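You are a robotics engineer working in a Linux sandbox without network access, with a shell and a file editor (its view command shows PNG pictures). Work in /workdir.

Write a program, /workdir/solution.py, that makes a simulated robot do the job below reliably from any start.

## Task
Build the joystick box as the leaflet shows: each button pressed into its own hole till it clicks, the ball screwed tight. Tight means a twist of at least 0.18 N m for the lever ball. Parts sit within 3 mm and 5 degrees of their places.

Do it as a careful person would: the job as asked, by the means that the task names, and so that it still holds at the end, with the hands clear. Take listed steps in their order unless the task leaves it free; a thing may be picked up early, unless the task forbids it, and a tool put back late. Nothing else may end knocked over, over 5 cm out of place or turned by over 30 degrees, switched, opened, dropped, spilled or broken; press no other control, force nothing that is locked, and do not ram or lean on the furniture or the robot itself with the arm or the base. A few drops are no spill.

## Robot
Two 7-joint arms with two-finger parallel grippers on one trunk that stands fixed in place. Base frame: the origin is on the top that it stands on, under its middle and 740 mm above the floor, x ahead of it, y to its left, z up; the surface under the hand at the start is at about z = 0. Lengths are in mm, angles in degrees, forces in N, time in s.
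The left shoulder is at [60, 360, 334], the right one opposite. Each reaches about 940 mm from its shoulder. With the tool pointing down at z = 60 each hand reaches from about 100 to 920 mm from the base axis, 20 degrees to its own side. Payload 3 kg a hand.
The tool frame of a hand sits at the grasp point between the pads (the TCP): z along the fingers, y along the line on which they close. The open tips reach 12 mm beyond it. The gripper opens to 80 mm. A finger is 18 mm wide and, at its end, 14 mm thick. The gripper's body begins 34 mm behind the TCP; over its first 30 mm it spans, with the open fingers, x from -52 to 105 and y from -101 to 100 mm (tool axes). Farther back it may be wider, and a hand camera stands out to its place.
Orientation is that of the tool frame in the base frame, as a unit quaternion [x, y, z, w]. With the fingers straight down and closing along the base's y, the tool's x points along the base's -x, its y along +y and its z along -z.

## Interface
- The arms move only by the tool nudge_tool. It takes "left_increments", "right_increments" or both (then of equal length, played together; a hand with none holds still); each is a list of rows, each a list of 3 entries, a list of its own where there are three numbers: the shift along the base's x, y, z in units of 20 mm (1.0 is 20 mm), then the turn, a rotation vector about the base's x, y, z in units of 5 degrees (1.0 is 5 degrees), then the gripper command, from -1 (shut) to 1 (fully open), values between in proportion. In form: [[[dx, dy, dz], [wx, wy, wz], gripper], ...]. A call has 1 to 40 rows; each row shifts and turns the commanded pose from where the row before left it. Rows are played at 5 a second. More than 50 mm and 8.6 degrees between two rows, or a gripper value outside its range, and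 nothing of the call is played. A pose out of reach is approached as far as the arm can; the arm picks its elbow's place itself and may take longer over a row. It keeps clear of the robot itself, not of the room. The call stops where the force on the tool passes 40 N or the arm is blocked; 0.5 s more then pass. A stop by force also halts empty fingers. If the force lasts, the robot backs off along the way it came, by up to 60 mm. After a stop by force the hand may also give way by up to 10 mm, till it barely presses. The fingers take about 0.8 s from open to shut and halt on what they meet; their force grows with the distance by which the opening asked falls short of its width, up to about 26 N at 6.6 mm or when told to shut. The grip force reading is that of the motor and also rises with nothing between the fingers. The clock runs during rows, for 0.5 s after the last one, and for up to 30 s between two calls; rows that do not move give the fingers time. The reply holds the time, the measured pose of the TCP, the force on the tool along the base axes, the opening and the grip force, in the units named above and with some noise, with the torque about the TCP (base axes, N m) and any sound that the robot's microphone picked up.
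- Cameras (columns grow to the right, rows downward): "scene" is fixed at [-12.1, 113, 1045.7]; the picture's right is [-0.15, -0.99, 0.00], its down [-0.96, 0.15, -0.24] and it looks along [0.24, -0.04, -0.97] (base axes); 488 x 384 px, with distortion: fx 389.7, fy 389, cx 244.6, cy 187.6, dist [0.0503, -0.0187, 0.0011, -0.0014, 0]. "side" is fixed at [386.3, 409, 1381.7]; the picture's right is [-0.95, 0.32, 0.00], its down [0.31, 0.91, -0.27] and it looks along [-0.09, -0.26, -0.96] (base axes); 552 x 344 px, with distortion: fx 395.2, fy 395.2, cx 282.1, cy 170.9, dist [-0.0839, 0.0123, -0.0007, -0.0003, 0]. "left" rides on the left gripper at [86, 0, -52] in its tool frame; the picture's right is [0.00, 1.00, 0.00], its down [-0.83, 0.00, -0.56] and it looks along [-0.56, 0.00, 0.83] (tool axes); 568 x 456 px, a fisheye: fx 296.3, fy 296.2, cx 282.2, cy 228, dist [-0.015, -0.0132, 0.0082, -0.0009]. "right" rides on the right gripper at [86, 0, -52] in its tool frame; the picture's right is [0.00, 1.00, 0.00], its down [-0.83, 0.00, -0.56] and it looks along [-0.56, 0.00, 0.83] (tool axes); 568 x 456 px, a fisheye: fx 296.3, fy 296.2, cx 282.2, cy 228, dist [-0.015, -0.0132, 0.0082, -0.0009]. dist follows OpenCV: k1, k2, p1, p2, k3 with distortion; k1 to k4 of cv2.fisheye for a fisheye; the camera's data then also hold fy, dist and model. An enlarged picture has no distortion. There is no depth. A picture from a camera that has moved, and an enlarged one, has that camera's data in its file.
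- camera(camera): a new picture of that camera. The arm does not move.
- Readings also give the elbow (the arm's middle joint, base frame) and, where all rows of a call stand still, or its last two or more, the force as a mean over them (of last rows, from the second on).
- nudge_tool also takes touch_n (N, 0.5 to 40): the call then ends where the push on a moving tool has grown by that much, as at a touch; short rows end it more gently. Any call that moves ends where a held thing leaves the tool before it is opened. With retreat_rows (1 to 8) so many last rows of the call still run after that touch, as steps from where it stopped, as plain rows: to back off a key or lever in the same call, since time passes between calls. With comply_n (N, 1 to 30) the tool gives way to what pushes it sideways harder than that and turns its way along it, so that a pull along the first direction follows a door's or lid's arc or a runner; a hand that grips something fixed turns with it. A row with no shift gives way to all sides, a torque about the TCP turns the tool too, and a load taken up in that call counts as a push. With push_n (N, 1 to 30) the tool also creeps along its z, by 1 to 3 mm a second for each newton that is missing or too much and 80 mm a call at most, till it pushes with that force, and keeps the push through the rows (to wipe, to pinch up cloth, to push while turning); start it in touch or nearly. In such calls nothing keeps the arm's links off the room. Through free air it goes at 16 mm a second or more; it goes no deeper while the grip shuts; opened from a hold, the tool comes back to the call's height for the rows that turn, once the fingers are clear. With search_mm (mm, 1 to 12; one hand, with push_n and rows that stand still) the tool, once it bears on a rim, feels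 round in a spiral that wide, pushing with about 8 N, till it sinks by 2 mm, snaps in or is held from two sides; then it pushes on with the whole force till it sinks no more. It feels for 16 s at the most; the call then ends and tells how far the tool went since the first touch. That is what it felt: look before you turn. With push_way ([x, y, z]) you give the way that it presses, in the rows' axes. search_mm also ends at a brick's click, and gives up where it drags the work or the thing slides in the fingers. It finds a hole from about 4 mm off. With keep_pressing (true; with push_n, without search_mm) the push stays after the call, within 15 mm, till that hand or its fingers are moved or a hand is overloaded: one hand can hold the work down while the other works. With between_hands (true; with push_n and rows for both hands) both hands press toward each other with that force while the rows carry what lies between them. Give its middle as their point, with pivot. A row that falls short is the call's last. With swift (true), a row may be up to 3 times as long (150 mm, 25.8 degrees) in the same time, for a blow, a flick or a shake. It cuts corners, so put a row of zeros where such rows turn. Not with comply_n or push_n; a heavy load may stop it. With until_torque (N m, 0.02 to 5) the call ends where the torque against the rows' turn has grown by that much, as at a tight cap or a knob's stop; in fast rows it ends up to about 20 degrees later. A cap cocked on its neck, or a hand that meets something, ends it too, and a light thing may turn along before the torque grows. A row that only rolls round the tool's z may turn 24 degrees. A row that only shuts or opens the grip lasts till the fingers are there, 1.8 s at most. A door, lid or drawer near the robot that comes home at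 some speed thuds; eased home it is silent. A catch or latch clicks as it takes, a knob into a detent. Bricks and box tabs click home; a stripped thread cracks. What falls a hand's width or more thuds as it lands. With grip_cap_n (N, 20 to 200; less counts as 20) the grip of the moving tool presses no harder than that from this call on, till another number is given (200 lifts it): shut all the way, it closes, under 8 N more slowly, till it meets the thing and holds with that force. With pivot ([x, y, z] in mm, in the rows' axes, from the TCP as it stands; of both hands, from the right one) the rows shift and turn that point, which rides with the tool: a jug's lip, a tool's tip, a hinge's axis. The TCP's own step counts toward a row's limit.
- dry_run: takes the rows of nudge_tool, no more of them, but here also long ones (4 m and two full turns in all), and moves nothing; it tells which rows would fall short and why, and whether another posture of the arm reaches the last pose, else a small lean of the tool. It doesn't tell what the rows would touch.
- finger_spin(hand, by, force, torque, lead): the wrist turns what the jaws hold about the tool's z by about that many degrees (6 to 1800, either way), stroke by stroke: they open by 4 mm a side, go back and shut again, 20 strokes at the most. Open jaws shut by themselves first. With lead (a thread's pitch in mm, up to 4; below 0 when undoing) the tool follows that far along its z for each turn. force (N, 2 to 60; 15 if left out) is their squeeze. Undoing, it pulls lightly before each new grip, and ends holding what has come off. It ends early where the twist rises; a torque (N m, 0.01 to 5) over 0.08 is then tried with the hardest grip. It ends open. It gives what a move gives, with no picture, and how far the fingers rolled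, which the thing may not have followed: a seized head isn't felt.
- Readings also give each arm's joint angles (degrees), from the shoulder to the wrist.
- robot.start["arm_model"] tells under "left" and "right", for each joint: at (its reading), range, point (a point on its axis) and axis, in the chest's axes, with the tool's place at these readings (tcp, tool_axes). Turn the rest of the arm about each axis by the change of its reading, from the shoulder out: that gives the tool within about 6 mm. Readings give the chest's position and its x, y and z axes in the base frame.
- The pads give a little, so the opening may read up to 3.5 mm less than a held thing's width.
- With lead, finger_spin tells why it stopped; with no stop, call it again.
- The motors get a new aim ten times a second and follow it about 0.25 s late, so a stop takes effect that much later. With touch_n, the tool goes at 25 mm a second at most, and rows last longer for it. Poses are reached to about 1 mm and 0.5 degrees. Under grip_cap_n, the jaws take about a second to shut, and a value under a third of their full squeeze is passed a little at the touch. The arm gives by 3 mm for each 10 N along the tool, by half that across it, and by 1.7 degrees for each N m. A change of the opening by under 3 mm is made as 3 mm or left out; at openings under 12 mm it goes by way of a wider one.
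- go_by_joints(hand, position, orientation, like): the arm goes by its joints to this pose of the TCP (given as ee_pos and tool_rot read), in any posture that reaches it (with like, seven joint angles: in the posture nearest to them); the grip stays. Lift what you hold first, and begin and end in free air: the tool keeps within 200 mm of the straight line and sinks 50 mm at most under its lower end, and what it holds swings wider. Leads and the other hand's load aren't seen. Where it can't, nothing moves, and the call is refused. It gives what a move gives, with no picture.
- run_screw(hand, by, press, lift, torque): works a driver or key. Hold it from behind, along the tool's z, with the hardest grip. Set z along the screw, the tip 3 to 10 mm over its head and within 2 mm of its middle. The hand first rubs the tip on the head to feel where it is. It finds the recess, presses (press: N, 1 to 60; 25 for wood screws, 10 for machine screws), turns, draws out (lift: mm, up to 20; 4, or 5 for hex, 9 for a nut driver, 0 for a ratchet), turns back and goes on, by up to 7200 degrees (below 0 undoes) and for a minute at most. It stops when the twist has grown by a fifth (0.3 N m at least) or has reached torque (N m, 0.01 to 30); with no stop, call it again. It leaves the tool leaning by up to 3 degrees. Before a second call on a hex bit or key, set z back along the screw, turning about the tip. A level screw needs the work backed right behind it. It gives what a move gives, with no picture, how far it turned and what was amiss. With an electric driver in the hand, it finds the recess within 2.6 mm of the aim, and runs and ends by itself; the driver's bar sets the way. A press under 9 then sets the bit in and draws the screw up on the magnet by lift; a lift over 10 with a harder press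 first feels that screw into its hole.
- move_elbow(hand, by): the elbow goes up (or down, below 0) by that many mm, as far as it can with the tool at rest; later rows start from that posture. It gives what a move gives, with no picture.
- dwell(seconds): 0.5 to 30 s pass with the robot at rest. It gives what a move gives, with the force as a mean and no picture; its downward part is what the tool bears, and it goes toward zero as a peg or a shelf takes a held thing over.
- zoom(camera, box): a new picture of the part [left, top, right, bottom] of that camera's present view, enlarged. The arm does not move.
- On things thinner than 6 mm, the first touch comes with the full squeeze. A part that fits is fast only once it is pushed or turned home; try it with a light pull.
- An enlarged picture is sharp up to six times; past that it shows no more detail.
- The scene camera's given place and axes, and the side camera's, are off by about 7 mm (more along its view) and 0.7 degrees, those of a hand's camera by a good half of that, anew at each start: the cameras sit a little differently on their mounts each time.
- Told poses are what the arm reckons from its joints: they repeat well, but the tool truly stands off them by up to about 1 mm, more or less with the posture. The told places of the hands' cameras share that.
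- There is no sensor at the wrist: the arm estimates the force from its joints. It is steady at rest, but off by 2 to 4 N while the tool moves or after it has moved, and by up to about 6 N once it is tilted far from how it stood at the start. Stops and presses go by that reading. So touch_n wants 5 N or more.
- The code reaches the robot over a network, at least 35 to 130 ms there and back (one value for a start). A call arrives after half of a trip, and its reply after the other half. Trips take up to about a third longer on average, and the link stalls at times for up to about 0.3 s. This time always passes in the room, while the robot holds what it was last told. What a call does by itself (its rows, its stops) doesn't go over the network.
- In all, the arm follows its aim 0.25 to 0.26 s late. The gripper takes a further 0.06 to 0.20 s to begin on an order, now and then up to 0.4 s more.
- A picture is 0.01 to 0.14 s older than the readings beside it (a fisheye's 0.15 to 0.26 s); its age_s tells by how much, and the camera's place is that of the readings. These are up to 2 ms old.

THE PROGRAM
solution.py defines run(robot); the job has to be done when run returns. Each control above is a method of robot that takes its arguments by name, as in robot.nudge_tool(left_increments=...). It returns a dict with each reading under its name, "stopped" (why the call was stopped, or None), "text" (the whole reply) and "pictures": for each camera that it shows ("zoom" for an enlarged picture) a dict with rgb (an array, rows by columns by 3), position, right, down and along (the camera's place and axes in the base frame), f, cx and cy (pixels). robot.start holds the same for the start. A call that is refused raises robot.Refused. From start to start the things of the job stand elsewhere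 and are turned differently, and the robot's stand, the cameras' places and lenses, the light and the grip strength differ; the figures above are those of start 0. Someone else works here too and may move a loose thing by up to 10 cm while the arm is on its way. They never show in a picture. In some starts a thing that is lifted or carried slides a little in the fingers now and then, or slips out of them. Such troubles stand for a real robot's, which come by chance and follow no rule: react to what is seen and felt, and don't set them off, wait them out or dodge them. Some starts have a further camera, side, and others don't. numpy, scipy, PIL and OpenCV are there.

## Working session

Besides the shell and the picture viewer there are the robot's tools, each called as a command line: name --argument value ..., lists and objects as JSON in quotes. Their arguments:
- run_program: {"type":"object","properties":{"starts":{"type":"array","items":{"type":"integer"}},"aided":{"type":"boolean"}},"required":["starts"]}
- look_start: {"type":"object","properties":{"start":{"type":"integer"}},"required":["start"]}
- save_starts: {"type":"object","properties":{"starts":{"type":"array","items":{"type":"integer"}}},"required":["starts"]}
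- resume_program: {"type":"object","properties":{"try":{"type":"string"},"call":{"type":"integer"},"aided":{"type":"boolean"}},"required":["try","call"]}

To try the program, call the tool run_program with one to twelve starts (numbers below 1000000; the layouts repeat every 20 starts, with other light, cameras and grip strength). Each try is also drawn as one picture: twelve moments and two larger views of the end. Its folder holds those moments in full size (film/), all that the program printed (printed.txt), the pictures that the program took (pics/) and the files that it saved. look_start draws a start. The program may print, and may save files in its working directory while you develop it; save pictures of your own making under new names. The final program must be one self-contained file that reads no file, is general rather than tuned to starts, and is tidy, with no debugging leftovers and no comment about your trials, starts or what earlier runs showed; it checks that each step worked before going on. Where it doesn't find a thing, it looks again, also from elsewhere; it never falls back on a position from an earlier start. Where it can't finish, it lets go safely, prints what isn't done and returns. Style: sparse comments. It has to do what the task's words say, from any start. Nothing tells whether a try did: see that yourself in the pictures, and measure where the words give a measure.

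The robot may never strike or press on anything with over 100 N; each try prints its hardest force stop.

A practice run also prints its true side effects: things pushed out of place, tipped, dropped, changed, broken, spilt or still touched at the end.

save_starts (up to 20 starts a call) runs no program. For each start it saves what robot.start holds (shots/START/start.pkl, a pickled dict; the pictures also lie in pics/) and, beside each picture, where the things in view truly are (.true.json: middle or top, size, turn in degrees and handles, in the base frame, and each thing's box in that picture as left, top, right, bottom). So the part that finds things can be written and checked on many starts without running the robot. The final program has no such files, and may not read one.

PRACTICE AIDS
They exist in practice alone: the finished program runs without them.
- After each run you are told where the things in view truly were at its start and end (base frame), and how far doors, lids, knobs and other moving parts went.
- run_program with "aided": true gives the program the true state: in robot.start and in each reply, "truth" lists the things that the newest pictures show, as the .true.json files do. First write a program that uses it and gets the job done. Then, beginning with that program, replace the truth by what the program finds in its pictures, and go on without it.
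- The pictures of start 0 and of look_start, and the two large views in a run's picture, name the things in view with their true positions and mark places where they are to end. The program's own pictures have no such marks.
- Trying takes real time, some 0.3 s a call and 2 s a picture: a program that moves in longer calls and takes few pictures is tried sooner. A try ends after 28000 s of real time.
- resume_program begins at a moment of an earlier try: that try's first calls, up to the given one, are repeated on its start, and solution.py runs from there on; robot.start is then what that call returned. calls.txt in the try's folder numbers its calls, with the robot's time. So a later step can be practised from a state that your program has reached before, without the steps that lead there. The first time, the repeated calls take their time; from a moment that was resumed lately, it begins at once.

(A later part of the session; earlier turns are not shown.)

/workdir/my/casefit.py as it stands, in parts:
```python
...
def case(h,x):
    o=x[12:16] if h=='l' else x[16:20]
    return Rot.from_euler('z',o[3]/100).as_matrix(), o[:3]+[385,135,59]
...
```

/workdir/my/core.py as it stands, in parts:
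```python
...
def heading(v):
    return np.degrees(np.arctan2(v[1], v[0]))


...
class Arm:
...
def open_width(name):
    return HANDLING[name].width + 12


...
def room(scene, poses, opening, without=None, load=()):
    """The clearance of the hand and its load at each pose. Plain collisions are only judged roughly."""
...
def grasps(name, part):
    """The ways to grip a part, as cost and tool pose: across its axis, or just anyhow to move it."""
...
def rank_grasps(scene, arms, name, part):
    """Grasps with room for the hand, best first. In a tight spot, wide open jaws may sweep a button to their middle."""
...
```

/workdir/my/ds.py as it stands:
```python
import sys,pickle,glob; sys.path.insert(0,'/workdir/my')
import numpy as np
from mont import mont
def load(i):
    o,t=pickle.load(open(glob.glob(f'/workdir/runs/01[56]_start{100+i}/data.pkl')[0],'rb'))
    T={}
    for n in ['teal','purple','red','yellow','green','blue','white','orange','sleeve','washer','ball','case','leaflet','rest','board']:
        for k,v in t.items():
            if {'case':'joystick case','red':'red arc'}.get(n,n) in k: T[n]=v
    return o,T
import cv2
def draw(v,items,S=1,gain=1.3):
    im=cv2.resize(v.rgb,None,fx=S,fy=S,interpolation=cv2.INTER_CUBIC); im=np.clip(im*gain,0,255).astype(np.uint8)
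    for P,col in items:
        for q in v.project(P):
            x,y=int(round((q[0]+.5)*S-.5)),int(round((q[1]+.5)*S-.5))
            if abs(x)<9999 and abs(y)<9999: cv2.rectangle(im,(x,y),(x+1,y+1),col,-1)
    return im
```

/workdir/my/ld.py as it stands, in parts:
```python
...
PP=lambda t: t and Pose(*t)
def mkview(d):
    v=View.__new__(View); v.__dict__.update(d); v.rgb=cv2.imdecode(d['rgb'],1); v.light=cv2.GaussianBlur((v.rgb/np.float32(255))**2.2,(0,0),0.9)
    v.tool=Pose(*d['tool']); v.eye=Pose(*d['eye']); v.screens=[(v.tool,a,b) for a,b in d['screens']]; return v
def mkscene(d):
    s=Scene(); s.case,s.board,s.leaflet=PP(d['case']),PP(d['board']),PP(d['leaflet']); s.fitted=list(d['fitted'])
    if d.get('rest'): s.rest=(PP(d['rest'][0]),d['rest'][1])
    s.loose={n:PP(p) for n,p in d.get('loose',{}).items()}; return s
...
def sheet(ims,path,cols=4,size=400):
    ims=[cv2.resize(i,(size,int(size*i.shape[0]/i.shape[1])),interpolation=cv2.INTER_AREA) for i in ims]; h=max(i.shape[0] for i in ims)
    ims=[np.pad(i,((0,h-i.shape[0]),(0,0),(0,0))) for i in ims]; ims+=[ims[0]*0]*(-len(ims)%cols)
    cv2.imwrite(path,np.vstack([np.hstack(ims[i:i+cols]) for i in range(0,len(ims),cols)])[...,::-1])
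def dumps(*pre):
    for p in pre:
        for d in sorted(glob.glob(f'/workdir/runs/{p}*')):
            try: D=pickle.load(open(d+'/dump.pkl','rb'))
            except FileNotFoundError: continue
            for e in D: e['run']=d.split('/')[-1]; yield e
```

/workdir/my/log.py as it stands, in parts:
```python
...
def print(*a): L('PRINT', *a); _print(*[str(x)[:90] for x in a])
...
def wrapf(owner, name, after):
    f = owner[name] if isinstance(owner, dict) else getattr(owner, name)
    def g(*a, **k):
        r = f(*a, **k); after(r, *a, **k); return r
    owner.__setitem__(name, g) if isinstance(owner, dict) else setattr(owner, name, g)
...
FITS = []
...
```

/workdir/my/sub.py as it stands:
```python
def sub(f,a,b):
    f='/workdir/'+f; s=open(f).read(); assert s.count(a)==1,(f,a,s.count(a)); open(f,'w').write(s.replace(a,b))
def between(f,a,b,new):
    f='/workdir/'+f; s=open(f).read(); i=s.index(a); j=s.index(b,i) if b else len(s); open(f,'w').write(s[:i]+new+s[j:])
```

```bash
cd /workdir && cat my/log.py my/drop.py my/rep.py my/ld.py my/build.py; free -m; ulimit -a | head -20
```

```text
# ---------------- development only ----------------
import pickle, time, traceback
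np.set_printoptions(precision=1, suppress=True, linewidth=200)
class Rec:
    def __init__(s, robot):
        s._r = robot; s.start = robot.start; s.Refused = robot.Refused; s.last = robot.start; s.n = 0; s.truth = {}; s.pics = []
        s._t(robot.start)
    def _t(s, r):
        for t in r.get('truth') or []: s.truth[t['name']] = t
    def __getattr__(s, k):
        f = getattr(s._r, k)
        def g(**kw):
            try: r = f(**kw)
            except s.Refused as e: L('    REFUSED', k, e, np.array(kw.get('position', 0)), np.array(kw.get('like', 0))); s.n += 1; raise
            s.n += 1; s._t(r)
            if k == 'go_by_joints':
                d = np.array(r[kw['hand'] + '_joint angles']) - kw['like']
                if np.abs(d).max() > 12 or r['stopped']: L('    POSTURE', np.array(kw['position']), np.array(kw['like']), d, r['stopped'])
            if 'left_ee_pos' in r: s.last = r
            o = {a: b for a, b in kw.items() if 'increments' not in a}
            if k == 'dry_run' and 'short' in r['text']: L('    dry', r['text'].replace(' would fall short','').replace(' (1 is at the shoulder)','')[:4]+' '+r['text'].split('(',1)[1][:170])
            if k in ('nudge_tool', 'finger_spin') and (o or r['stopped'] or r.get('heard')):
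                h = kw.get('hand') or [a for a in kw if 'incr' in a][0].split('_')[0]
                L('    ', k, o, r[h + '_ee_pos'], 'F', r[h + '_force'], 'w', r[h + '_grip_width'], r.get('heard'), (r['stopped'] or '')[:100].replace('the force on the tool changed by as much as was asked', 'TOUCH')[:80], [v for a, v in r.items() if 'went since' in a or 'rolled' in a])
            return r
        return g
    def T(s, n):
        n = {'case': 'joystick case', 'red': 'red arc'}.get(n, n)
        for k, t in s.truth.items():
            if n in k: return t
LOG = open('log.txt', 'w')
def L(*a): _print(f"[{RB.n} {RB.last['clock']:.0f}]", *a, file=LOG, flush=True)
_print = print
def print(*a): L('PRINT', *a); _print(*[str(x)[:90] for x in a])
def TR(n):
    t = RB.T(n); return (np.array(t['centre']), t['tilt']) if t else (np.full(3, np.nan), None)
def wrapf(owner, name, after):
    f = owner[name] if isinstance(owner, dict) else getattr(owner, name)
    def g(*a, **k):
        r = f(*a, **k); after(r, *a, **k); return r
    owner.__setitem__(name, g) if isinstance(owner, dict) else setattr(owner, name, g)
G = globals(); DUMP = []
def keep(kind, view, **k):
    v = dict(view.__dict__); v.pop('light'); v['rgb'] = cv2.imencode('.png', v['rgb'])[1]
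    v['tool'] = (view.tool.p, view.tool.R); v['eye'] = (view.eye.p, view.eye.R); v['screens'] = [(a, b) for _, a, b in view.screens]
    sc = JB.scene; P = lambda p: p and (p.p, p.R)
    DUMP.append(dict(kind=kind, n=RB.n, view=v, case=P(sc.case), board=P(sc.board), leaflet=P(sc.leaflet), fitted=list(sc.fitted), white=JB.white, hand=JB.arm.hand,
                     truth={n: TR(n) for n in STEPS + ['case']}, **{a: P(b) if isinstance(b, Pose) else b for a, b in k.items()}))
def _ex(r, view, scene, name, near, white, reach=9, like=None):
    L('  examine', name, 'like' if like else '', r[0].p, f'tilt {angle(r[0].axis, UP):.0f} sup {r[1]:.2f} err', r[0].p - TR(name)[0], TR(name)[1])
    if like: keep('close', view, name=name, like=like, pose=r[0])
wrapf(G, 'examine', _ex)
FITS = []
wrapf(G, 'fit_part', lambda r, view, *a, **k: FITS.append((r, view)))
wrapf(G, 'fit_level', lambda r, *a, **k: FITS.append((r, None)))
wrapf(G, 'fit_mount', lambda r, v: L('mount', r[0], r[1].p - TR('case')[0], np.round(np.array(r[2]) * 100)))
wrapf(Job, 'map_furniture', lambda r, j, v: L('furniture', [round(f[0][1], 2) for f in FITS[-2:]], j.scene.board and j.scene.board.p, j.scene.leaflet and j.scene.leaflet.p))
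wrapf(Job, 'refit_case', lambda r, j, v: L('  case', j.scene.case.p, f'{heading(j.scene.case.R[:, 0]):.1f} sup {FITS[-1][0][1]:.2f} err', (j.scene.case.p - TR('case')[0])[:2]))
_mh = Job.measure_held
def mh(j, v):
    b = j.arm.held; n0 = len(FITS); r = _mh(j, v); a = j.arm; p = v.tool @ a.held
    L('  held', b.p, '->', a.held.p, f'lean {lean_in_hand(b.axis):.1f} -> {lean_in_hand(a.held.axis):.1f} sup {max(f[0][1] for f in FITS[n0:]):.2f} err', p.p - TR(a.holds)[0], f'tilt {angle(p.axis, UP):.1f}', TR(a.holds)[1])
    keep('held', v, name=a.holds, before=b, pose=a.held); return r
Job.measure_held = mh
def _hs(r, j, n):
    L('  over seat', r, f'{max(f[0][1] for f in FITS[-int(np.ceil(HANDLING[n].entry / 4)):]):.2f} true', TR(n)[0] - j.scene.seat(n), TR(n)[1]); keep('seat', FITS[-1][1], name=n)
wrapf(Job, 'height_over_seat', _hs)
wrapf(Job, 'pick', lambda r, j, n: L('PICKED', n, j.arm.hand, f'w {j.arm.width} lean {lean_in_hand(j.arm.held.axis):.0f} q {j.arm.angles}'))
wrapf(Job, 'set_down', lambda r, j: L('SET DOWN', j.arm.pose.p))
wrapf(Arm, 'settle', lambda r, a, goal, w: L('    settled', a.pose.p - goal.p, 'aim', a.aim.p - goal.p, 'rot', turn_between(goal.R, a.pose.R)))
def _fo(r, a, reply, aim, may_stop=False):
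    if JB.scene.board is not None:
        g = arm_room(JB.scene, a, a.angles[None])[0]
        if g < 0: L('    ELBOW', a.hand, a.angles, f'gap {g:.0f}')
    if not may_stop and not a.is_at(aim, 3, 2): L('    short', a.hand, a.pose.p - aim.p, turn_between(aim.R, a.pose.R))
wrapf(G, 'find_route', lambda r, sc, a, stops: r is not None or L('    no route', a.hand, stops[0].p, 'tail', -stops[0].axis * 10))
wrapf(Job, 'survey', lambda r, j, w: L('SURVEY missing', [n for n in STEPS if n not in (*j.scene.loose, *j.scene.fitted)]))
wrapf(Arm, 'arrive', _fo)
_ji = Job.__init__
def ji(j, r):
    global JB; JB = j; _ji(j, r)
Job.__init__ = ji
_run = run
def run(robot):
    global RB; RB = Rec(robot)
    try: _run(RB)
    except Exception: _print(traceback.format_exc()[-600:])
    L('END', len(JB.scene.fitted), f'cpu {time.process_time():.0f}'); pickle.dump(DUMP, open('dump.pkl', 'wb'))
STATES = []
_tinit = Trouble.__init__
def tinit(t, *a):
    _tinit(t, *a); sc = JB.scene; P = lambda p: p and (p.p, p.R)
    STATES.append(dict(n=RB.n, why=str(a), case=P(sc.case), board=P(sc.board), leaflet=P(sc.leaflet), rest=sc.rest and (P(sc.rest[0]), sc.rest[1]), fitted=list(sc.fitted),
        loose={n: P(p) for n, p in sc.loose.items()}, hand=JB.arm.hand, truth=dict(RB.truth),
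        arms={h: dict(angles=a.angles, pose=P(a.pose), holds=a.holds, held=P(a.held), mount=a.mount, width=a.width) for h, a in JB.arms.items()}))
    pickle.dump(STATES, open('states.pkl', 'wb'))
Trouble.__init__ = tinit
def _id(r, j, arm, view, name, near):
    if j.was_held: keep('ident', view, name=name, near=near, pose=r, arm=arm.hand)
wrapf(Job, 'identify', _id)
wrapf(G, 'find_ball_axis', lambda r, v, m, screens=(): screens and keep('hole', v, name='ball', near=m))
wrapf(Job, 'find_hole', lambda r, j: L('HOLE', j.arm.held.axis * 10, f'tilt {angle((j.arm.pose @ j.arm.held).axis, UP):.0f}', TR('ball')[1]))


# ---------------- development only: lets each part fall once, somewhere on its way ----------------
import zlib
_travel = Arm.travel; DROPPED = set(); ATTEMPTS = 9
def travel(a, route, goal):
    rng = np.random.default_rng([zlib.crc32(RB.start['pictures']['right']['rgb'].tobytes()), len(DROPPED)])
    if a.holds and a.holds not in DROPPED and a.holds in WHICH:
        n = a.holds; DROPPED.add(n)
        fine = np.vstack([a.chain.paced(x, y, 22) for x, y in zip(route, route[1:])]); k = int(np.clip(rng.uniform(FROM, 1.0) * len(fine), 4, len(fine) - 1))
        leg = np.cumsum([len(a.chain.paced(x, y, 22)) for x, y in zip(route, route[1:])]).searchsorted(k - 3, 'right')
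        _travel(a, np.vstack([route[:leg + 1], fine[k - 4]]), a.chain.poses(fine[k - 4][None])[0])
        rows = a.rows(a.chain.poses(fine[k - 3:k + 1])); R = list(rows.values())[0]
        for r in R[1:]: r[2] = (a.width + 9) / 40 - 1
        a.read(RB.nudge_tool(**rows)); a.aim = a.pose; L('DROP', n, a.pose.p); a.holds = None; a.shift(UP * 25); a.grip(0); RB.dwell(seconds=3); RB.camera(camera='scene'); RB.camera(camera=a.hand); L('DROPPED AT', *TR(n))
        raise Trouble(f'dropped {n}')
    return _travel(a, route, goal)
Arm.travel = travel
def work(s):
    s.set_up()
    for name in STEPS:
        s.is_placed, s.was_held, s.tried = False, False, []
        for _ in range(ATTEMPTS):
            try: s.fit(name)
            except (Trouble, s.robot.Refused) as trouble: L('PRINT', trouble); s.is_stale = True
            if name in s.scene.fitted: break
        else:
            print('GAVE UP', name)
            if s.arm.holds: s.withdraw()
Job.work = work
WHICH, FROM = ['purple','yellow','white','sleeve','washer','ball'], 0.15
import sys,re,glob
N=60
for d in sorted(sum((glob.glob(f'/workdir/runs/{a}*') for a in sys.argv[1:]),[])):
    out=[]
    for l in open(d+'/log.txt').read().splitlines():
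        n=l[1:].split()[0]; b=l.split('] ',1)[1].strip()
        if m:=re.match(r'PICKED (\w+) (\w)\w+ w (\S+) lean (\S+)',b): out.append(f'{m[1]}:{m[2]}{m[4]}')
        elif b.startswith('SET DOWN'): out.append('>')
        elif m:=re.match(r'DROPPED AT (.*)',b): out.append('\n  DROP'+re.sub(r'[\s.]+',' ',m[1]))
        elif b.startswith('PRINT') and 'dropped' not in b: out.append(f'<{n} {b[6:70]}>')
        elif re.match(r'HOLE|ELBOW|END',b): out.append(f'({n} '+re.sub(r'\s+',' ',b)[:70]+')')
        elif 'search_mm' in b: out.append('S')
        elif 'no route' in b: out.append('nr')
    s=' '.join(out); s=re.sub(r'(nr ){2,}',lambda m:f'nr*{len(m[0])//3} ',s); s=re.sub(r'(<\d+ ([^>]*)> )(<\d+ \2> )+',lambda m:m[1]+f'x{m[0].count("<")} ',s)
    print('==',d.split('/')[-1],s[:2500])
import pickle,glob,re,sys,numpy as np,cv2
import core; from core import *
np.set_printoptions(precision=2, suppress=True, linewidth=200)
PP=lambda t: t and Pose(*t)
def mkview(d):
    v=View.__new__(View); v.__dict__.update(d); v.rgb=cv2.imdecode(d['rgb'],1); v.light=cv2.GaussianBlur((v.rgb/np.float32(255))**2.2,(0,0),0.9)
    v.tool=Pose(*d['tool']); v.eye=Pose(*d['eye']); v.screens=[(v.tool,a,b) for a,b in d['screens']]; return v
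def mkscene(d):
    s=Scene(); s.case,s.board,s.leaflet=PP(d['case']),PP(d['board']),PP(d['leaflet']); s.fitted=list(d['fitted'])
    if d.get('rest'): s.rest=(PP(d['rest'][0]),d['rest'][1])
    s.loose={n:PP(p) for n,p in d.get('loose',{}).items()}; return s
def draw(v,name,pose,im=None,k=1,col=(0,255,0)):
    im=cv2.resize(v.rgb,None,fx=k,fy=k,interpolation=cv2.INTER_CUBIC) if im is None else im
    if pose is not None:
        e=SHAPES[name].outline(pose.into(v.eye.p))
        for x,y in (v.project(pose.out(e[:,:3]))+.5)*k-.5: cv2.circle(im,(int(round(x)),int(round(y))),1,col,-1)
    return im
def sheet(ims,path,cols=4,size=400):
    ims=[cv2.resize(i,(size,int(size*i.shape[0]/i.shape[1])),interpolation=cv2.INTER_AREA) for i in ims]; h=max(i.shape[0] for i in ims)
    ims=[np.pad(i,((0,h-i.shape[0]),(0,0),(0,0))) for i in ims]; ims+=[ims[0]*0]*(-len(ims)%cols)
    cv2.imwrite(path,np.vstack([np.hstack(ims[i:i+cols]) for i in range(0,len(ims),cols)])[...,::-1])
def dumps(*pre):
    for p in pre:
        for d in sorted(glob.glob(f'/workdir/runs/{p}*')):
            try: D=pickle.load(open(d+'/dump.pkl','rb'))
            except FileNotFoundError: continue
            for e in D: e['run']=d.split('/')[-1]; yield e
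import sys,glob
s=''.join(open(f).read() for f in sorted(glob.glob('/workdir/src/*.py')))
open('/workdir/my/core.py','w').write(s)
for t in sys.argv[1:]: s+=open('/workdir/my/%s.py'%t).read()
open('/workdir/solution.py','w').write(s)
compile(s,'solution.py','exec')
               total        used        free      shared  buff/cache   available
Mem:            3984         277        3780          13         100        3706
Swap:              0           0           0
real-time non-blocking time  (microseconds, -R) unlimited
core file size              (blocks, -c) 0
data seg size               (kbytes, -d) unlimited
scheduling priority                 (-e) 0
file size                   (blocks, -f) unlimited
pending signals                     (-i) 15873
max locked memory           (kbytes, -l) 8192
max memory size             (kbytes, -m) unlimited
open files                          (-n) 20000
pipe size                (512 bytes, -p) 8
POSIX message queues         (bytes, -q) 819200
real-time priority                  (-r) 0
stack size                  (kbytes, -s) 8192
cpu time                   (seconds, -t) unlimited
max user processes                  (-u) 15873
virtual memory              (kbytes, -v) unlimited
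file locks                          (-x) unlimited
```

```bash
cd /workdir && for d in runs/029*; do echo $d $(ls $d/pics | wc -l) $(wc -l < $d/calls.txt) $(stat -c '%y' $d/log.txt | cut -c12-19) $(stat -c '%y' $d/film.png | cut -c12-19) $(stat -c '%y' $d/film | cut -c12-19) $(grep END $d/log.txt); done; python3 -c "
from PIL import Image; import glob
for f in sorted(glob.glob('runs/029_start403/pics/*.png'))[20:26]: print(f, Image.open(f).size)"; cd my; python3 rep.py 029_start403
```

```text
runs/029_start402 482 1720 10:58:52 00:00:00 10:59:26 [1720 2107] END 10 cpu 349
runs/029_start403 344 455 10:30:38 00:00:00 10:31:55
runs/029_start406 396 1564 10:53:46 00:00:00 10:54:12 [1564 1807] END 10 cpu 270
runs/029_start408 312 1336 10:52:50 00:00:00 10:53:16 [1336 1731] END 11 cpu 281
runs/029_start415 476 1643 10:59:23 00:00:00 10:59:56 [1643 2069] END 10 cpu 391
runs/029_start419 388 1163 10:38:25 00:00:00 10:44:09
runs/029_start403/pics/113_zoom.png (568, 568)
runs/029_start403/pics/114_zoom.png (568, 568)
runs/029_start403/pics/115_right.png (568, 456)
runs/029_start403/pics/117_zoom.png (568, 568)
runs/029_start403/pics/118_zoom.png (568, 568)
runs/029_start403/pics/119_zoom.png (568, 568)
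== 029_start403 teal:r-0 purple:r0 
  DROP[539 68 16 ] 108 <218 the purple part was not gripped> x2 purple:r85 <305 the purple part slipped out of the fingers> <343 the purple part was not gripped> <360 the purple part cannot be reached> x4 <411 GAVE UP purple>
```

```bash
cd /workdir/my && python3 - <<'E'
from sub import sub
sub('my/log.py',"FITS = []","import collections, resource\nFITS = []")
sub('my/log.py',"wrapf(G, 'fit_part', lambda r, view, *a, **k: FITS.append((r, view)))","def _fp(r, view, *a, **k):\n    FITS.append((r, view))\n    if len(FITS) > 1: FITS[-2] = (FITS[-2][0], None)\nwrapf(G, 'fit_part', _fp)")
sub('my/log.py',"f'cpu {time.process_time():.0f}'","f'cpu {time.process_time():.0f} mem {resource.getrusage(0).ru_maxrss // 1024}'")
E
python3 rep.py 029_start402 029_start406 029_start415 | cut -c1-1800; cat b1.py | head -30
```

```text
== 029_start402 teal:r0 purple:r-0 
  DROP[501 -63 24 ] 0 purple:r-0 <289 the red part slipped out of the fingers> red:l-5 yellow:r0 
  DROP[468 -98 24 ] 0 yellow:r-0 green:r-0 <482 the green part slipped out of the fingers> green:r0 blue:r5 white:l0 
  DROP[359 40 71 ] 62 white:l62 > white:l60 > white:l0 orange:l-5 sleeve:l10 
  DROP[448 169 65 ] 90 sleeve:l80 > sleeve:l75 > sleeve:l75 washer:r5 
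  DROP[358 292 12 ] 173 washer:r-0 S <1129 the washer part slipped out of the fingers> washer:r-0 ball:l-0 
  DROP[398 253 26 ] 0 ball:l-15 (1302 HOLE [ 0. 10. 0.] tilt 105 23) > ball:l90 (1371 HOLE [ 0. 10. 0.] tilt 105 15) > ball:l115 (1435 HOLE [ 0. 10. 0.] tilt 105 27) > ball:l-80 (1499 HOLE [ 0. 10. 0.] tilt 105 73) > <1532 the ball part slipped out of the fingers> <1586 the ball part was not found> x3 <1704 GAVE UP ball> (1720 END 10 cpu 349)
== 029_start406 teal:r0 purple:r-0 
  DROP[484 -50 24 ] 0 purple:r5 <305 the red part was not gripped> red:l-5 yellow:r10 
  DROP[ 433 -227 24 ] 0 yellow:r0 green:l-0 blue:l0 white:l-20 
  DROP[ 262 -106 25 ] 83 white:l85 > white:l-40 > white:l-0 orange:r0 sleeve:l0 
  DROP[451 56 75 ] 0 sleeve:l0 washer:r-0 
  DROP[360 27 60 ] 180 washer:r0 ball:l0 
  DROP[431 284 26 ] 0 ball:l-0 (1125 HOLE [ 0. 10. 0.] tilt 105 15) <1137 the ball part slipped out of the fingers> ball:l-127 (1210 HOLE [ 0. 10. 0.] tilt 105 145) > ball:l90 (1259 HOLE [5.6 4.8 6.7] tilt 143 143) > ball:l90 (1310 HOLE [10. 0. 0.] tilt 105 101) > ball:l0 (1375 HOLE [ 0. 10. 0.] tilt 105 21) > ball:l-75 (1434 HOLE [ 0. 10. 0.] tilt 105 19) > ball:l120 (1479 HOLE [ 4.8 0. -8.8] tilt 44 45) <1486 the ball part slipped out of the fingers> <1551 the ball part was not found> <1551 GAVE UP ball> (1564 END 10 cpu 270)
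== 029_start415 teal:r0 purple:r-0 
  DROP[446 -11 74 ] 0 purple:r-0 red:l0 <343 the yellow part is no longer where it was seen> yellow:r0 
  DROP[ 478 -148 24 ] 0 yellow:r-0 green:l-0 blue:l0 white:l0 
  DROP[272 3 25 ] 83 white:l-77 > white:l-35 > white:l-0 orange:l-20 sleeve:l-75 
  DROP[555 350 7 ] 90 sleeve:l70 > sleeve:l70 washer:r0 
  DROP[368 223 60 ] 0 washer:r-0 ball:l50 
  DROP[359 482 26 ] 0 ball:l-0 (1192 HOLE [ 0. 10. 0.] tilt 105 15) > ball:l90 (1259 HOLE [ 0. 10. 0.] tilt 105 15) > ball:l-70 (1320 HOLE [ 0. 10. 0.] tilt 105 23) > ball:l115 (1376 HOLE [ 0. 10. 0.] tilt 105 27) > ball:l90 (1441 HOLE [ 0. 10. 0.] tilt 105 44) > ball:l90 (1502 HOLE [ 0. 10. 0.] tilt 105 45) > ball:l-85 (1563 HOLE [ 0. 10. 0.] tilt 105 48) > ball:l-95 (1620 HOLE [ 7.4 2.8 -6.1] tilt 67 68) > <1641 GAVE UP ball> (1643 END 10 cpu 391)
from ld import *
ims=[]
for e in dumps('028','027','025','024'):
    if e.get('name')!='ball' or e['kind']=='seat': continue
    v=mkview(e['view']); sc=mkscene(e); t=e['truth']['ball']
    if e['kind']=='held': start=v.tool@PP(e['pose']).shifted([0,0,-1])
    else: start=Pose(t[0]+UP*(1 if t[1]<30 else 0),np.eye(3))
    if e['kind']=='x' and t[0][2]>50: start=Pose(v.tool.p,np.eye(3))
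    st=rough_scores(v,'ball',[start],4)[0][1]
    b,s=fit_part(v,'ball',st,(4,2.5,1.5,1),lambda p:(p.p-st.p)/2)
    ax=find_ball_axis(v,b.p)
    ex=examine(v,sc,'ball',t[0]+[3,-3,2],e['white'][e['hand']]) if t[0][2]<40 else None
    if e['run'][:3]=='028' or ax is not None or (ex and ex[1]<.75): print(e['run'],e['n'],e['kind'],t[1],f'{s:.2f}',None if ax is None else (round(angle(ax,UP)),round(heading(ax))), ex and (round(float(ex[1]),2),(ex[0].p-t[0]).round(1),round(angle(ex[0].axis,UP))))
```

```bash
cd /workdir/my && cat > h1.py <<'E'
from ld import *
ims=[]
for d in dumps('029_start402','029_start406'):
    if d['kind']=='hole':
        v=mkview(d['view']); im=v.rgb.copy()
        cv2.putText(im,f"{d['run'][-3:]} {d['n']} tilt {d['truth']['ball'][1]}",(5,40),0,1.3,(0,255,0),3); ims.append(im)
print(len(ims)); sheet(ims[:32],'/tmp/h.png',8,200)
E
python3 h1.py
```

```text
38
```

View /tmp/h.png

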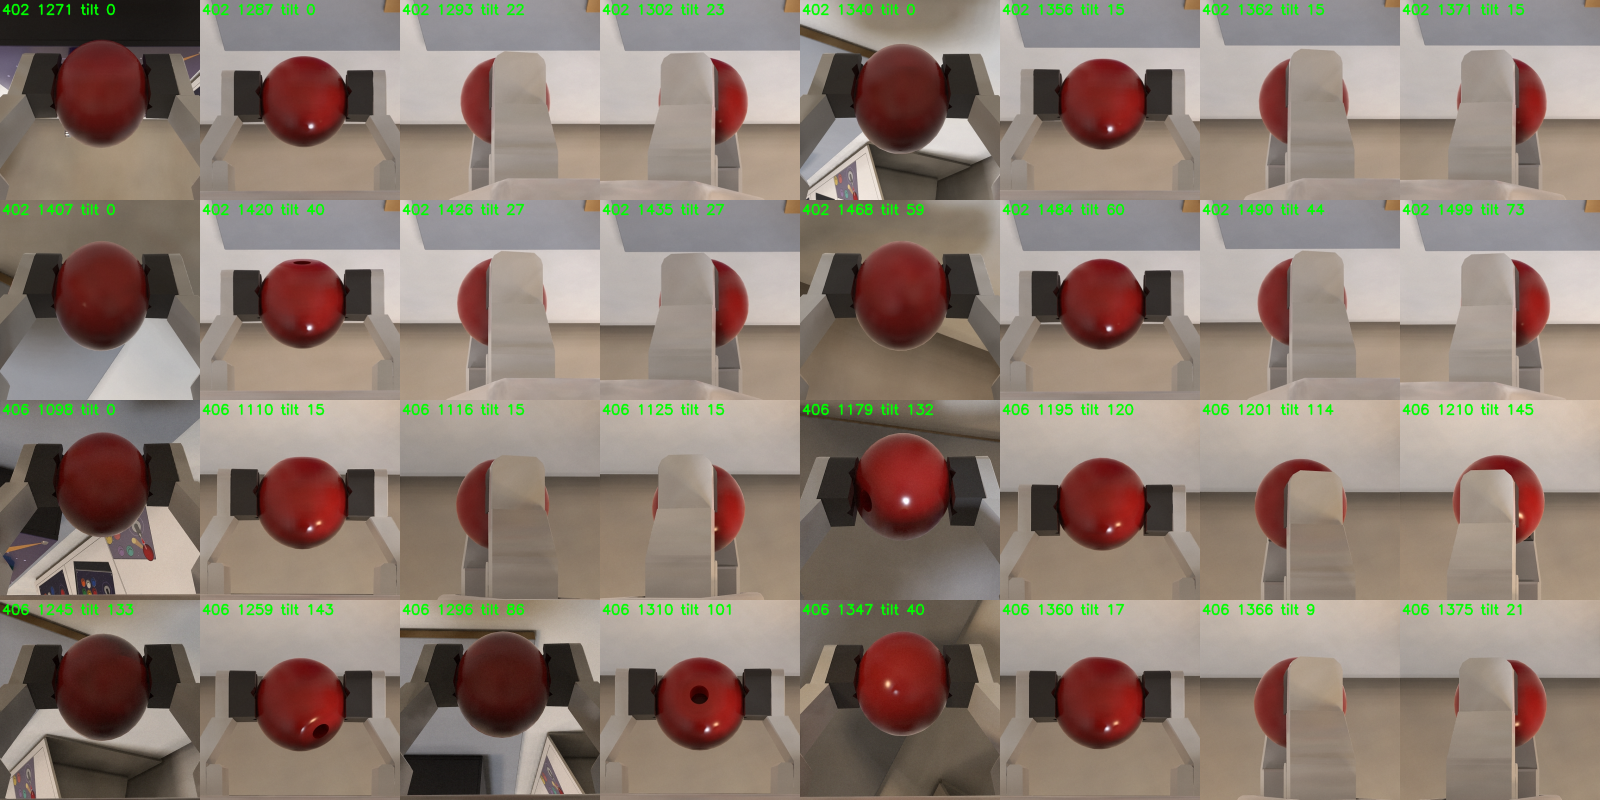

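```bash
cd /workdir/my && sed -n 1,60p sim.py | cut -c1-220; cat > st.py <<'E'
from ld import *
import types
START=pickle.load(open('/workdir/shots/0/start.pkl','rb'))
class R0: start=START; Refused=RuntimeError
def state(run,i):
    S=pickle.load(open(glob.glob(f'/workdir/runs/{run}*')[0]+'/states.pkl','rb'))
    if i is None:
        for k,s in enumerate(S): print(k,s['n'],s['why'][:70])
        return
    s=S[i]; sc=mkscene(s); arms={}
    for h,a in s['arms'].items():
        A=arms[h]=Arm(R0,h); A.angles=a['angles']; A.pose=A.aim=PP(a['pose']); A.holds=a['holds']; A.held=PP(a['held']); A.width=a['width']
    return s,sc,arms
E
python3 - <<'E'
from st import *
state('029_start419',None)
E
```

```text
# kinematic dry simulation of the planner: true scenes, no pictures
from ds import *; import core; from core import *; import time,copy
from multiprocessing import Pool
np.set_printoptions(precision=0, suppress=True, linewidth=220)
S=pickle.load(open('scenes.pkl','rb')); F=pickle.load(open('fits.pkl','rb'))
class Fake:
    class Refused(Exception): pass
    def __init__(s,i):
        s.start=pickle.load(open(f'/workdir/shots/{i}/start.pkl','rb')); s.r={k:v for k,v in s.start.items() if k!='pictures'}; s.t=0
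    def run(s,h,rows):
        a=s.job.arms[h]; T=a.aim; path=[]
        for d,w,g in rows: T=T.nudged(np.r_[np.array(d)*20,np.array(w)*5]); path.append(T)
        return a,path,a.chain.track(a.angles,path)
    def dry_run(s,**k):
        (key,rows),=k.items(); a,path,q=s.run(key.split('_')[0],rows); P=np.vstack([T.out(hand_points(46)[0]) for T in path[-1:]])
        bad=min(cylinder_gap(P-x,92,-400,60).min() for x in SHOULDERS.values())<0
        return {'text':'would fall short; no clear posture' if bad else 'ok'}
    def nudge_tool(s,**k):
        key=[x for x in k if 'incr' in x][0]; h=key.split('_')[0]; a,path,q=s.run(h,k[key]); s.t+=len(path)/5+.6
        if s.job.scene.board:
            g=clearance(s.job.scene,*a.chain.balls(q)).min(); m=a.chain.margins(q).min()
            if g<-3 or m<0.5: s.out.append(f'!!{h[0]} arm{g:.0f} mg{m:.0f} {path[-1].p}')
        w=(k[key][-1][2]+1)*40
        if w<1 and (a.holds or s.picking): w=HANDLING[a.holds or s.picking].width-1
        s.r.update({h+'_ee_pos':path[-1].p,h+'_tool_rot':Rotation.from_matrix(path[-1].R).as_quat(),h+'_joint angles':q[-1],h+'_grip_width':w,'heard':'snap' if k.get('touch_n')==30 else None}); return s.r
    def go_by_joints(s,hand,position,orientation,like):
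        s.t+=1+np.abs(np.array(like)-s.r[hand+'_joint angles']).max()/45; h=hand
        s.r.update({h+'_ee_pos':position,h+'_tool_rot':orientation,h+'_joint angles':like,'heard':None}); return s.r
    def finger_spin(s,**k): return {**s.r,'stopped':'torque asked'}
def one(arg):
    i,seed=arg; rb=Fake(i); rb.out=out=[]; rb.picking=None; sc=copy.deepcopy(S[i]); truth={r[1]:r[2] for r in F if r[0]==i}; t0=time.time()
    if seed:
        rng=np.random.default_rng(seed*100+i); sc.loose=truth
        for n in rng.choice(STEPS[:9],3,replace=False):
            for _ in range(99):
                p=truth[n].p*[1,1,0]+np.r_[rng.uniform(-90,90,2),0]; p[2]=sc.floor(p)
                if sc.gap(p[None]+UP*15,n)[0]>35 and sc.is_flat(p,22) and p[0]>60:
                    truth[n]=sc.resting(n,p+UP*15,-UP,UP if rng.random()<.4 else tilted(90 if n=='sleeve' else 83,rng.uniform(0,360))); break
    class J(Job):
        def set_up(s):
            for a in s.arms.values(): a.move(Pose(np.r_[a.pose.p[:2], 400], a.pose.R), 45)
            next(s.tour()); s.scene=sc; sc.loose=dict(truth)
            for a in s.arms.values():
                s.use(a); side=1 if a.hand=='left' else -1
                for yaw,pitch in ((55, 5), (0, 32), (-85, 5)):
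                    try: s.travel(a,facing(sc.case.out([-10,0,0]),215,tool_axes(side*yaw,pitch)))
                    except Trouble: out.append(f'cal{a.hand[0]}{yaw}')
        def survey(s,w):
            list(islice(s.tour(),4)); s.is_stale=False
            if w and w not in sc.loose: raise Trouble('lost')
        def look_closely(s,n,e): return e
        def measure_held(s,v): return True
        def refit_case(s,v): pass
        def find_on_seat(s,n): return 0
        def pick(s,n):
            rb.picking=n; p=sc.loose[n]; Job.pick(s,n); rb.picking=None; l=lean_in_hand(s.arm.held.axis)
            if abs(l)>20 or NR[0]: out.append(f'{n}({p.p[0]:.0f},{p.p[1]:.0f},t{angle(p.axis,UP):.0f}){s.arm.hand[0]}{l:.0f}'+(f' nr{NR[0]}' if NR[0] else '')); NR[0]=0
        def set_down(s):
            n=s.arm.holds; Job.set_down(s); p=sc.loose[n]; out.append(f'>{n[:2]}({p.p[0]:.0f},{p.p[1]:.0f},t{angle(p.axis,UP):.0f})')
    NR=[0]
0 114 ('the teal part slipped out of the fingers',)
1 214 ('dropped purple',)
2 402 ('dropped yellow',)
3 622 ('dropped white',)
4 783 ('dropped sleeve',)
5 866 ('dropped washer',)
6 876 ('the washer part cannot be reached',)
7 883 ('the washer part cannot be reached',)
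8 890 ('the washer part cannot be reached',)
9 897 ('the washer part cannot be reached',)
10 904 ('the washer part cannot be reached',)
11 911 ('the washer part cannot be reached',)
12 918 ('the washer part cannot be reached',)
13 925 ('the washer part cannot be reached',)
14 962 ('dropped ball',)
```

```bash
cd /workdir && grep -n -A40 "DROPPED AT" runs/029_start402/log.txt | grep -v examine | awk '/448/{f=1} f' | head -30 | cut -c1-200; awk '/DROP sleeve/{f=1} /PICKED washer/{f=0} f' runs/029_start402/log.txt | grep -v "examine [a-z]*  \[" | cut -c1-220 | head -50
```

```text
268:[848 963] DROPPED AT [448. 169.  65.] 90
269-[848 963] PRINT dropped sleeve
273-[858 971] SURVEY missing []
275-[873 994]      nudge_tool {'touch_n': 10} [435.8, 171.5, 78.4] F [0.7, 2.4, -1.1] w 26.0 None  []
276-[873 994]     settled [ 0.2 -0.  -0. ] aim [0. 0. 0.] rot [ 0.1  0.2 -0.1]
277-[876 1000] PICKED sleeve left w 12.0 lean 80 q [ 20.5  -4.2   7.9 161.9  15.7  10.6  11.3]
278-[885 1008]   held [-10.8   0.   14.9] -> [-11.4  -0.   15. ] lean 80.2 -> 80.0 sup 0.74 err [ 0.7 -0.1 -1. ] tilt 0.4 180
279-[885 1008]   case [387.3  85.6  58.9] -0.1 sup 0.91 err [ 1.3 -0.4]
280-[898 1042]      nudge_tool {'touch_n': 6} [438.8, 577.6, 19.8] F [0.2, 3.2, 0.4] w 12.0 None stopped in row 5 (left hand): TOUCH; the commanded p []
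281-[900 1045] SET DOWN [428.5 571.7  83.2]
283-[909 1052]      nudge_tool {'touch_n': 10} [437.7, 576.7, 19.7] F [-0.7, 2.1, -1.8] w 26.0 None  []
284-[909 1052]     settled [ 0.2 -0.7  0.2] aim [0. 0. 0.] rot [ 0.1 -0.1  0.1]
285-[912 1057] PICKED sleeve left w 12.0 lean 75 q [-29.3  10.5   0.3 160.1   3.7  -5.6  -2.9]
286-[923 1068]   held [-10.8   0.   16.1] -> [-11.   -0.1  16. ] lean 74.9 -> 74.8 sup 0.62 err [0.1 0.7 0. ] tilt 0.3 180
287-[923 1068]   case [387.1  85.6  59. ] -0.1 sup 0.91 err [ 1.1 -0.4]
288-[931 1093]     POSTURE [437.4 577.9 149.1] [-30.  -1.   0. 159.  -0.   7.   0.] [ 13.2  -0.1 -13.4   0.1  -1.   -0.2   0.7] None
289-[939 1102]      nudge_tool {'touch_n': 6} [437.9, 576.9, 19.8] F [0.5, 3.2, 0.0] w 12.0 None stopped in row 5 (left hand): TOUCH; the commanded p []
290-[941 1105] SET DOWN [422.9 568.6  82. ]
291-[942 1105]     dry left row 1: joint 2, 7 at its end (1 is at the shoulder); short by 6.0 mm and 15.0 degrees; another posture of the arm reaches the last pose)
292-[943 1105]     dry left row 1: joint 7 at its end (1 is at the shoulder); short by 7.0 mm and 16.0 degrees; another posture of the arm reaches the last pose)
294-[960 1123]      nudge_tool {'touch_n': 10} [462.4, 591.5, 19.2] F [-0.8, 1.9, -0.2] w 26.0 None  []
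295-[960 1123]     settled [-0.1 -0.1 -0.3] aim [0. 0. 0.] rot [ 0.2 -0.1  0.1]
296-[963 1128] PICKED sleeve left w 12.0 lean 75 q [ -89.2   38.2   58.4  128.   -41.2   55.1 -151.6]
297-[983 1151]     POSTURE [397.9 148.4 255.5] [ 60.  -2.   0. 148. -69.  86. -33.] [-21.9  -0.1  21.8   0.1   0.4  -0.7  -0.3] None
298-[990 1158]   held [-10.6  -0.   15.5] -> [-10.2  -0.1  16.2] lean 75.1 -> 74.8 sup 0.65 err [-0.7 -0.4  0.5] tilt 0.5 1
299-[990 1158]   case [385.2  86.1  58.8] -0.2 sup 0.88 err [-0.8  0.1]
300-[995 1166]     settled [-0.1 -0.3  0.2] aim [-0.2 -0.4  0. ] rot [-0.  -0.1 -0.1]
301-[996 1169]      nudge_tool {'touch_n': 7} [364.2, 164.6, 110.7] F [-1.2, -0.6, 0.0] w 12.0 None  []
302-[999 1172]   over seat -2.0046189909405996 0.58 true [ 0.5 -0.2  0.2] 0
304-[1037 1217]      nudge_tool {'touch_n': 10} [324.7, 310.9, 29.4] F [0.2, 0.1, -0.5] w 50.4 None  []
[843 957] DROP sleeve [375.3 174.4 149.1]
[848 963] DROPPED AT [448. 169.  65.] 90
[848 963] PRINT dropped sleeve
[858 971] SURVEY missing []
[871 991]   examine sleeve like [448.8 169.2  65.7] tilt 90 sup 0.73 err [0.8 0.2 0.7] 90
[873 994]      nudge_tool {'touch_n': 10} [435.8, 171.5, 78.4] F [0.7, 2.4, -1.1] w 26.0 None  []
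[873 994]     settled [ 0.2 -0.  -0. ] aim [0. 0. 0.] rot [ 0.1  0.2 -0.1]
[876 1000] PICKED sleeve left w 12.0 lean 80 q [ 20.5  -4.2   7.9 161.9  15.7  10.6  11.3]
[885 1008]   held [-10.8   0.   14.9] -> [-11.4  -0.   15. ] lean 80.2 -> 80.0 sup 0.74 err [ 0.7 -0.1 -1. ] tilt 0.4 180
[885 1008]   case [387.3  85.6  58.9] -0.1 sup 0.91 err [ 1.3 -0.4]
[898 1042]      nudge_tool {'touch_n': 6} [438.8, 577.6, 19.8] F [0.2, 3.2, 0.4] w 12.0 None stopped in row 5 (left hand): TOUCH; the commanded p []
[900 1045] SET DOWN [428.5 571.7  83.2]
[907 1048]   examine sleeve like [450.  584.5   6.9] tilt 90 sup 0.76 err [-0.   0.5 -0.1] 90
[909 1052]      nudge_tool {'touch_n': 10} [437.7, 576.7, 19.7] F [-0.7, 2.1, -1.8] w 26.0 None  []
[909 1052]     settled [ 0.2 -0.7  0.2] aim [0. 0. 0.] rot [ 0.1 -0.1  0.1]
[912 1057] PICKED sleeve left w 12.0 lean 75 q [-29.3  10.5   0.3 160.1   3.7  -5.6  -2.9]
[923 1068]   held [-10.8   0.   16.1] -> [-11.   -0.1  16. ] lean 74.9 -> 74.8 sup 0.62 err [0.1 0.7 0. ] tilt 0.3 180
[923 1068]   case [387.1  85.6  59. ] -0.1 sup 0.91 err [ 1.1 -0.4]
[931 1093]     POSTURE [437.4 577.9 149.1] [-30.  -1.   0. 159.  -0.   7.   0.] [ 13.2  -0.1 -13.4   0.1  -1.   -0.2   0.7] None
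[939 1102]      nudge_tool {'touch_n': 6} [437.9, 576.9, 19.8] F [0.5, 3.2, 0.0] w 12.0 None stopped in row 5 (left hand): TOUCH; the commanded p []
[941 1105] SET DOWN [422.9 568.6  82. ]
[942 1105]     dry left row 1: joint 2, 7 at its end (1 is at the shoulder); short by 6.0 mm and 15.0 degrees; another posture of the arm reaches the last pose)
[943 1105]     dry left row 1: joint 7 at its end (1 is at the shoulder); short by 7.0 mm and 16.0 degrees; another posture of the arm reaches the last pose)
[958 1119]   examine sleeve like [450.  584.6   6.9] tilt 90 sup 0.72 err [-0.   0.6 -0.1] 90
[960 1123]      nudge_tool {'touch_n': 10} [462.4, 591.5, 19.2] F [-0.8, 1.9, -0.2] w 26.0 None  []
[960 1123]     settled [-0.1 -0.1 -0.3] aim [0. 0. 0.] rot [ 0.2 -0.1  0.1]
[963 1128] PICKED sleeve left w 12.0 lean 75 q [ -89.2   38.2   58.4  128.   -41.2   55.1 -151.6]
[983 1151]     POSTURE [397.9 148.4 255.5] [ 60.  -2.   0. 148. -69.  86. -33.] [-21.9  -0.1  21.8   0.1   0.4  -0.7  -0.3] None
[990 1158]   held [-10.6  -0.   15.5] -> [-10.2  -0.1  16.2] lean 75.1 -> 74.8 sup 0.65 err [-0.7 -0.4  0.5] tilt 0.5 1
[990 1158]   case [385.2  86.1  58.8] -0.2 sup 0.88 err [-0.8  0.1]
[995 1166]     settled [-0.1 -0.3  0.2] aim [-0.2 -0.4  0. ] rot [-0.  -0.1 -0.1]
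[996 1169]      nudge_tool {'touch_n': 7} [364.2, 164.6, 110.7] F [-1.2, -0.6, 0.0] w 12.0 None  []
[999 1172]   over seat -2.0046189909405996 0.58 true [ 0.5 -0.2  0.2] 0
[1035 1212]   examine washer like [325.1 310.8  22. ] tilt 0 sup 0.83 err [ 0.1 -0.2  0. ] 0
[1037 1217]      nudge_tool {'touch_n': 10} [324.7, 310.9, 29.4] F [0.2, 0.1, -0.5] w 50.4 None  []
[1037 1217]     settled [ 0.  -0.4 -0.1] aim [0. 0. 0.] rot [ 0.1 -0.   0. ]
```

```bash
cd /workdir/my && python3 - <<'E'
from st import *
s,sc,arms=state('029_start419',6)
w=sc.loose['washer']; print(w.p,w.axis, sc.case.p, sc.rest[0].p, heading(sc.rest[0].R[:,0]), sc.rest[1], {n:p.p for n,p in sc.loose.items()}, s['truth'].keys())
opts=sorted(grasps('washer',w),key=lambda g:g[0]); tools=[t for _,t in opts]
g=room(sc,tools,open_width('washer'),'washer'); print(len(opts),g.max(),(g>1.5).sum())
for i in np.argsort(-g)[:8]: print(opts[i][0],g[i],tools[i].p,tools[i].axis,tools[i].R[:,1])
r=rank_grasps(sc,list(arms.values()),'washer',w); print(len(r))
print([ (k,v['centre'],v.get('size'),v.get('turn')) for k,v in s['truth'].items() if 'rest' in k or 'wash' in k])
E
```

```text
[347.21 271.17   9.95] [-0. -0.  1.] [385.59  85.16  58.19] [325. 344.   0.] 89.99999999999999 [54. 21.] {'washer': array([347.21, 271.17,   9.95]), 'ball': array([269.47, 445.05,  25.6 ])} dict_keys(['shaft sleeve', 'dust washer', 'large red arcade button', 'large yellow arcade button', 'large green arcade button', 'large blue arcade button', 'large white arcade button', 'large orange arcade button', 'small teal arcade button', 'small purple arcade button', 'lever ball', 'joystick box leaflet', 'joystick case', 'peg rest', 'grey project board'])
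2976 0.7347644059325162 0
22.666666666666668 0.7347644059325162 [345.88 267.96  23.81] [-0.13 -0.32 -0.94] [ 0.92 -0.38  0.  ]
19.333333333333332 0.7347644059325162 [347.92 265.8   22.83] [ 0.02 -0.17 -0.98] [0.99 0.13 0.  ]
21.0 0.7347644059325162 [347.21 266.7   23.37] [-0.   -0.26 -0.97] [-1.  0.  0.]
26.0 0.7347644059325162 [348.09 270.04  24.34] [ 0.3  -0.4  -0.87] [-0.79 -0.61  0.  ]
26.0 0.7347644059325162 [347.93 269.93  24.34] [ 0.25 -0.43 -0.87] [-0.87 -0.5   0.  ]
29.333333333333336 0.7347644059325162 [347.47 271.78  24.43] [-0.25 -0.59 -0.77] [-0.92  0.38  0.  ]
31.0 0.7347644059325162 [347.44 272.86  24.3 ] [-0.09 -0.7  -0.71] [-0.99  0.13  0.  ]
31.0 0.7347644059325162 [346.99 272.86  24.3 ] [ 0.09 -0.7  -0.71] [-0.99 -0.13  0.  ]
0
[('dust washer', [348.0, 271.0, 10.0], [38.0, 38.0, 2.0], None), ('peg rest', [325.0, 345.0, 17.0], [110.0, 40.0, 16.0], None)]
```

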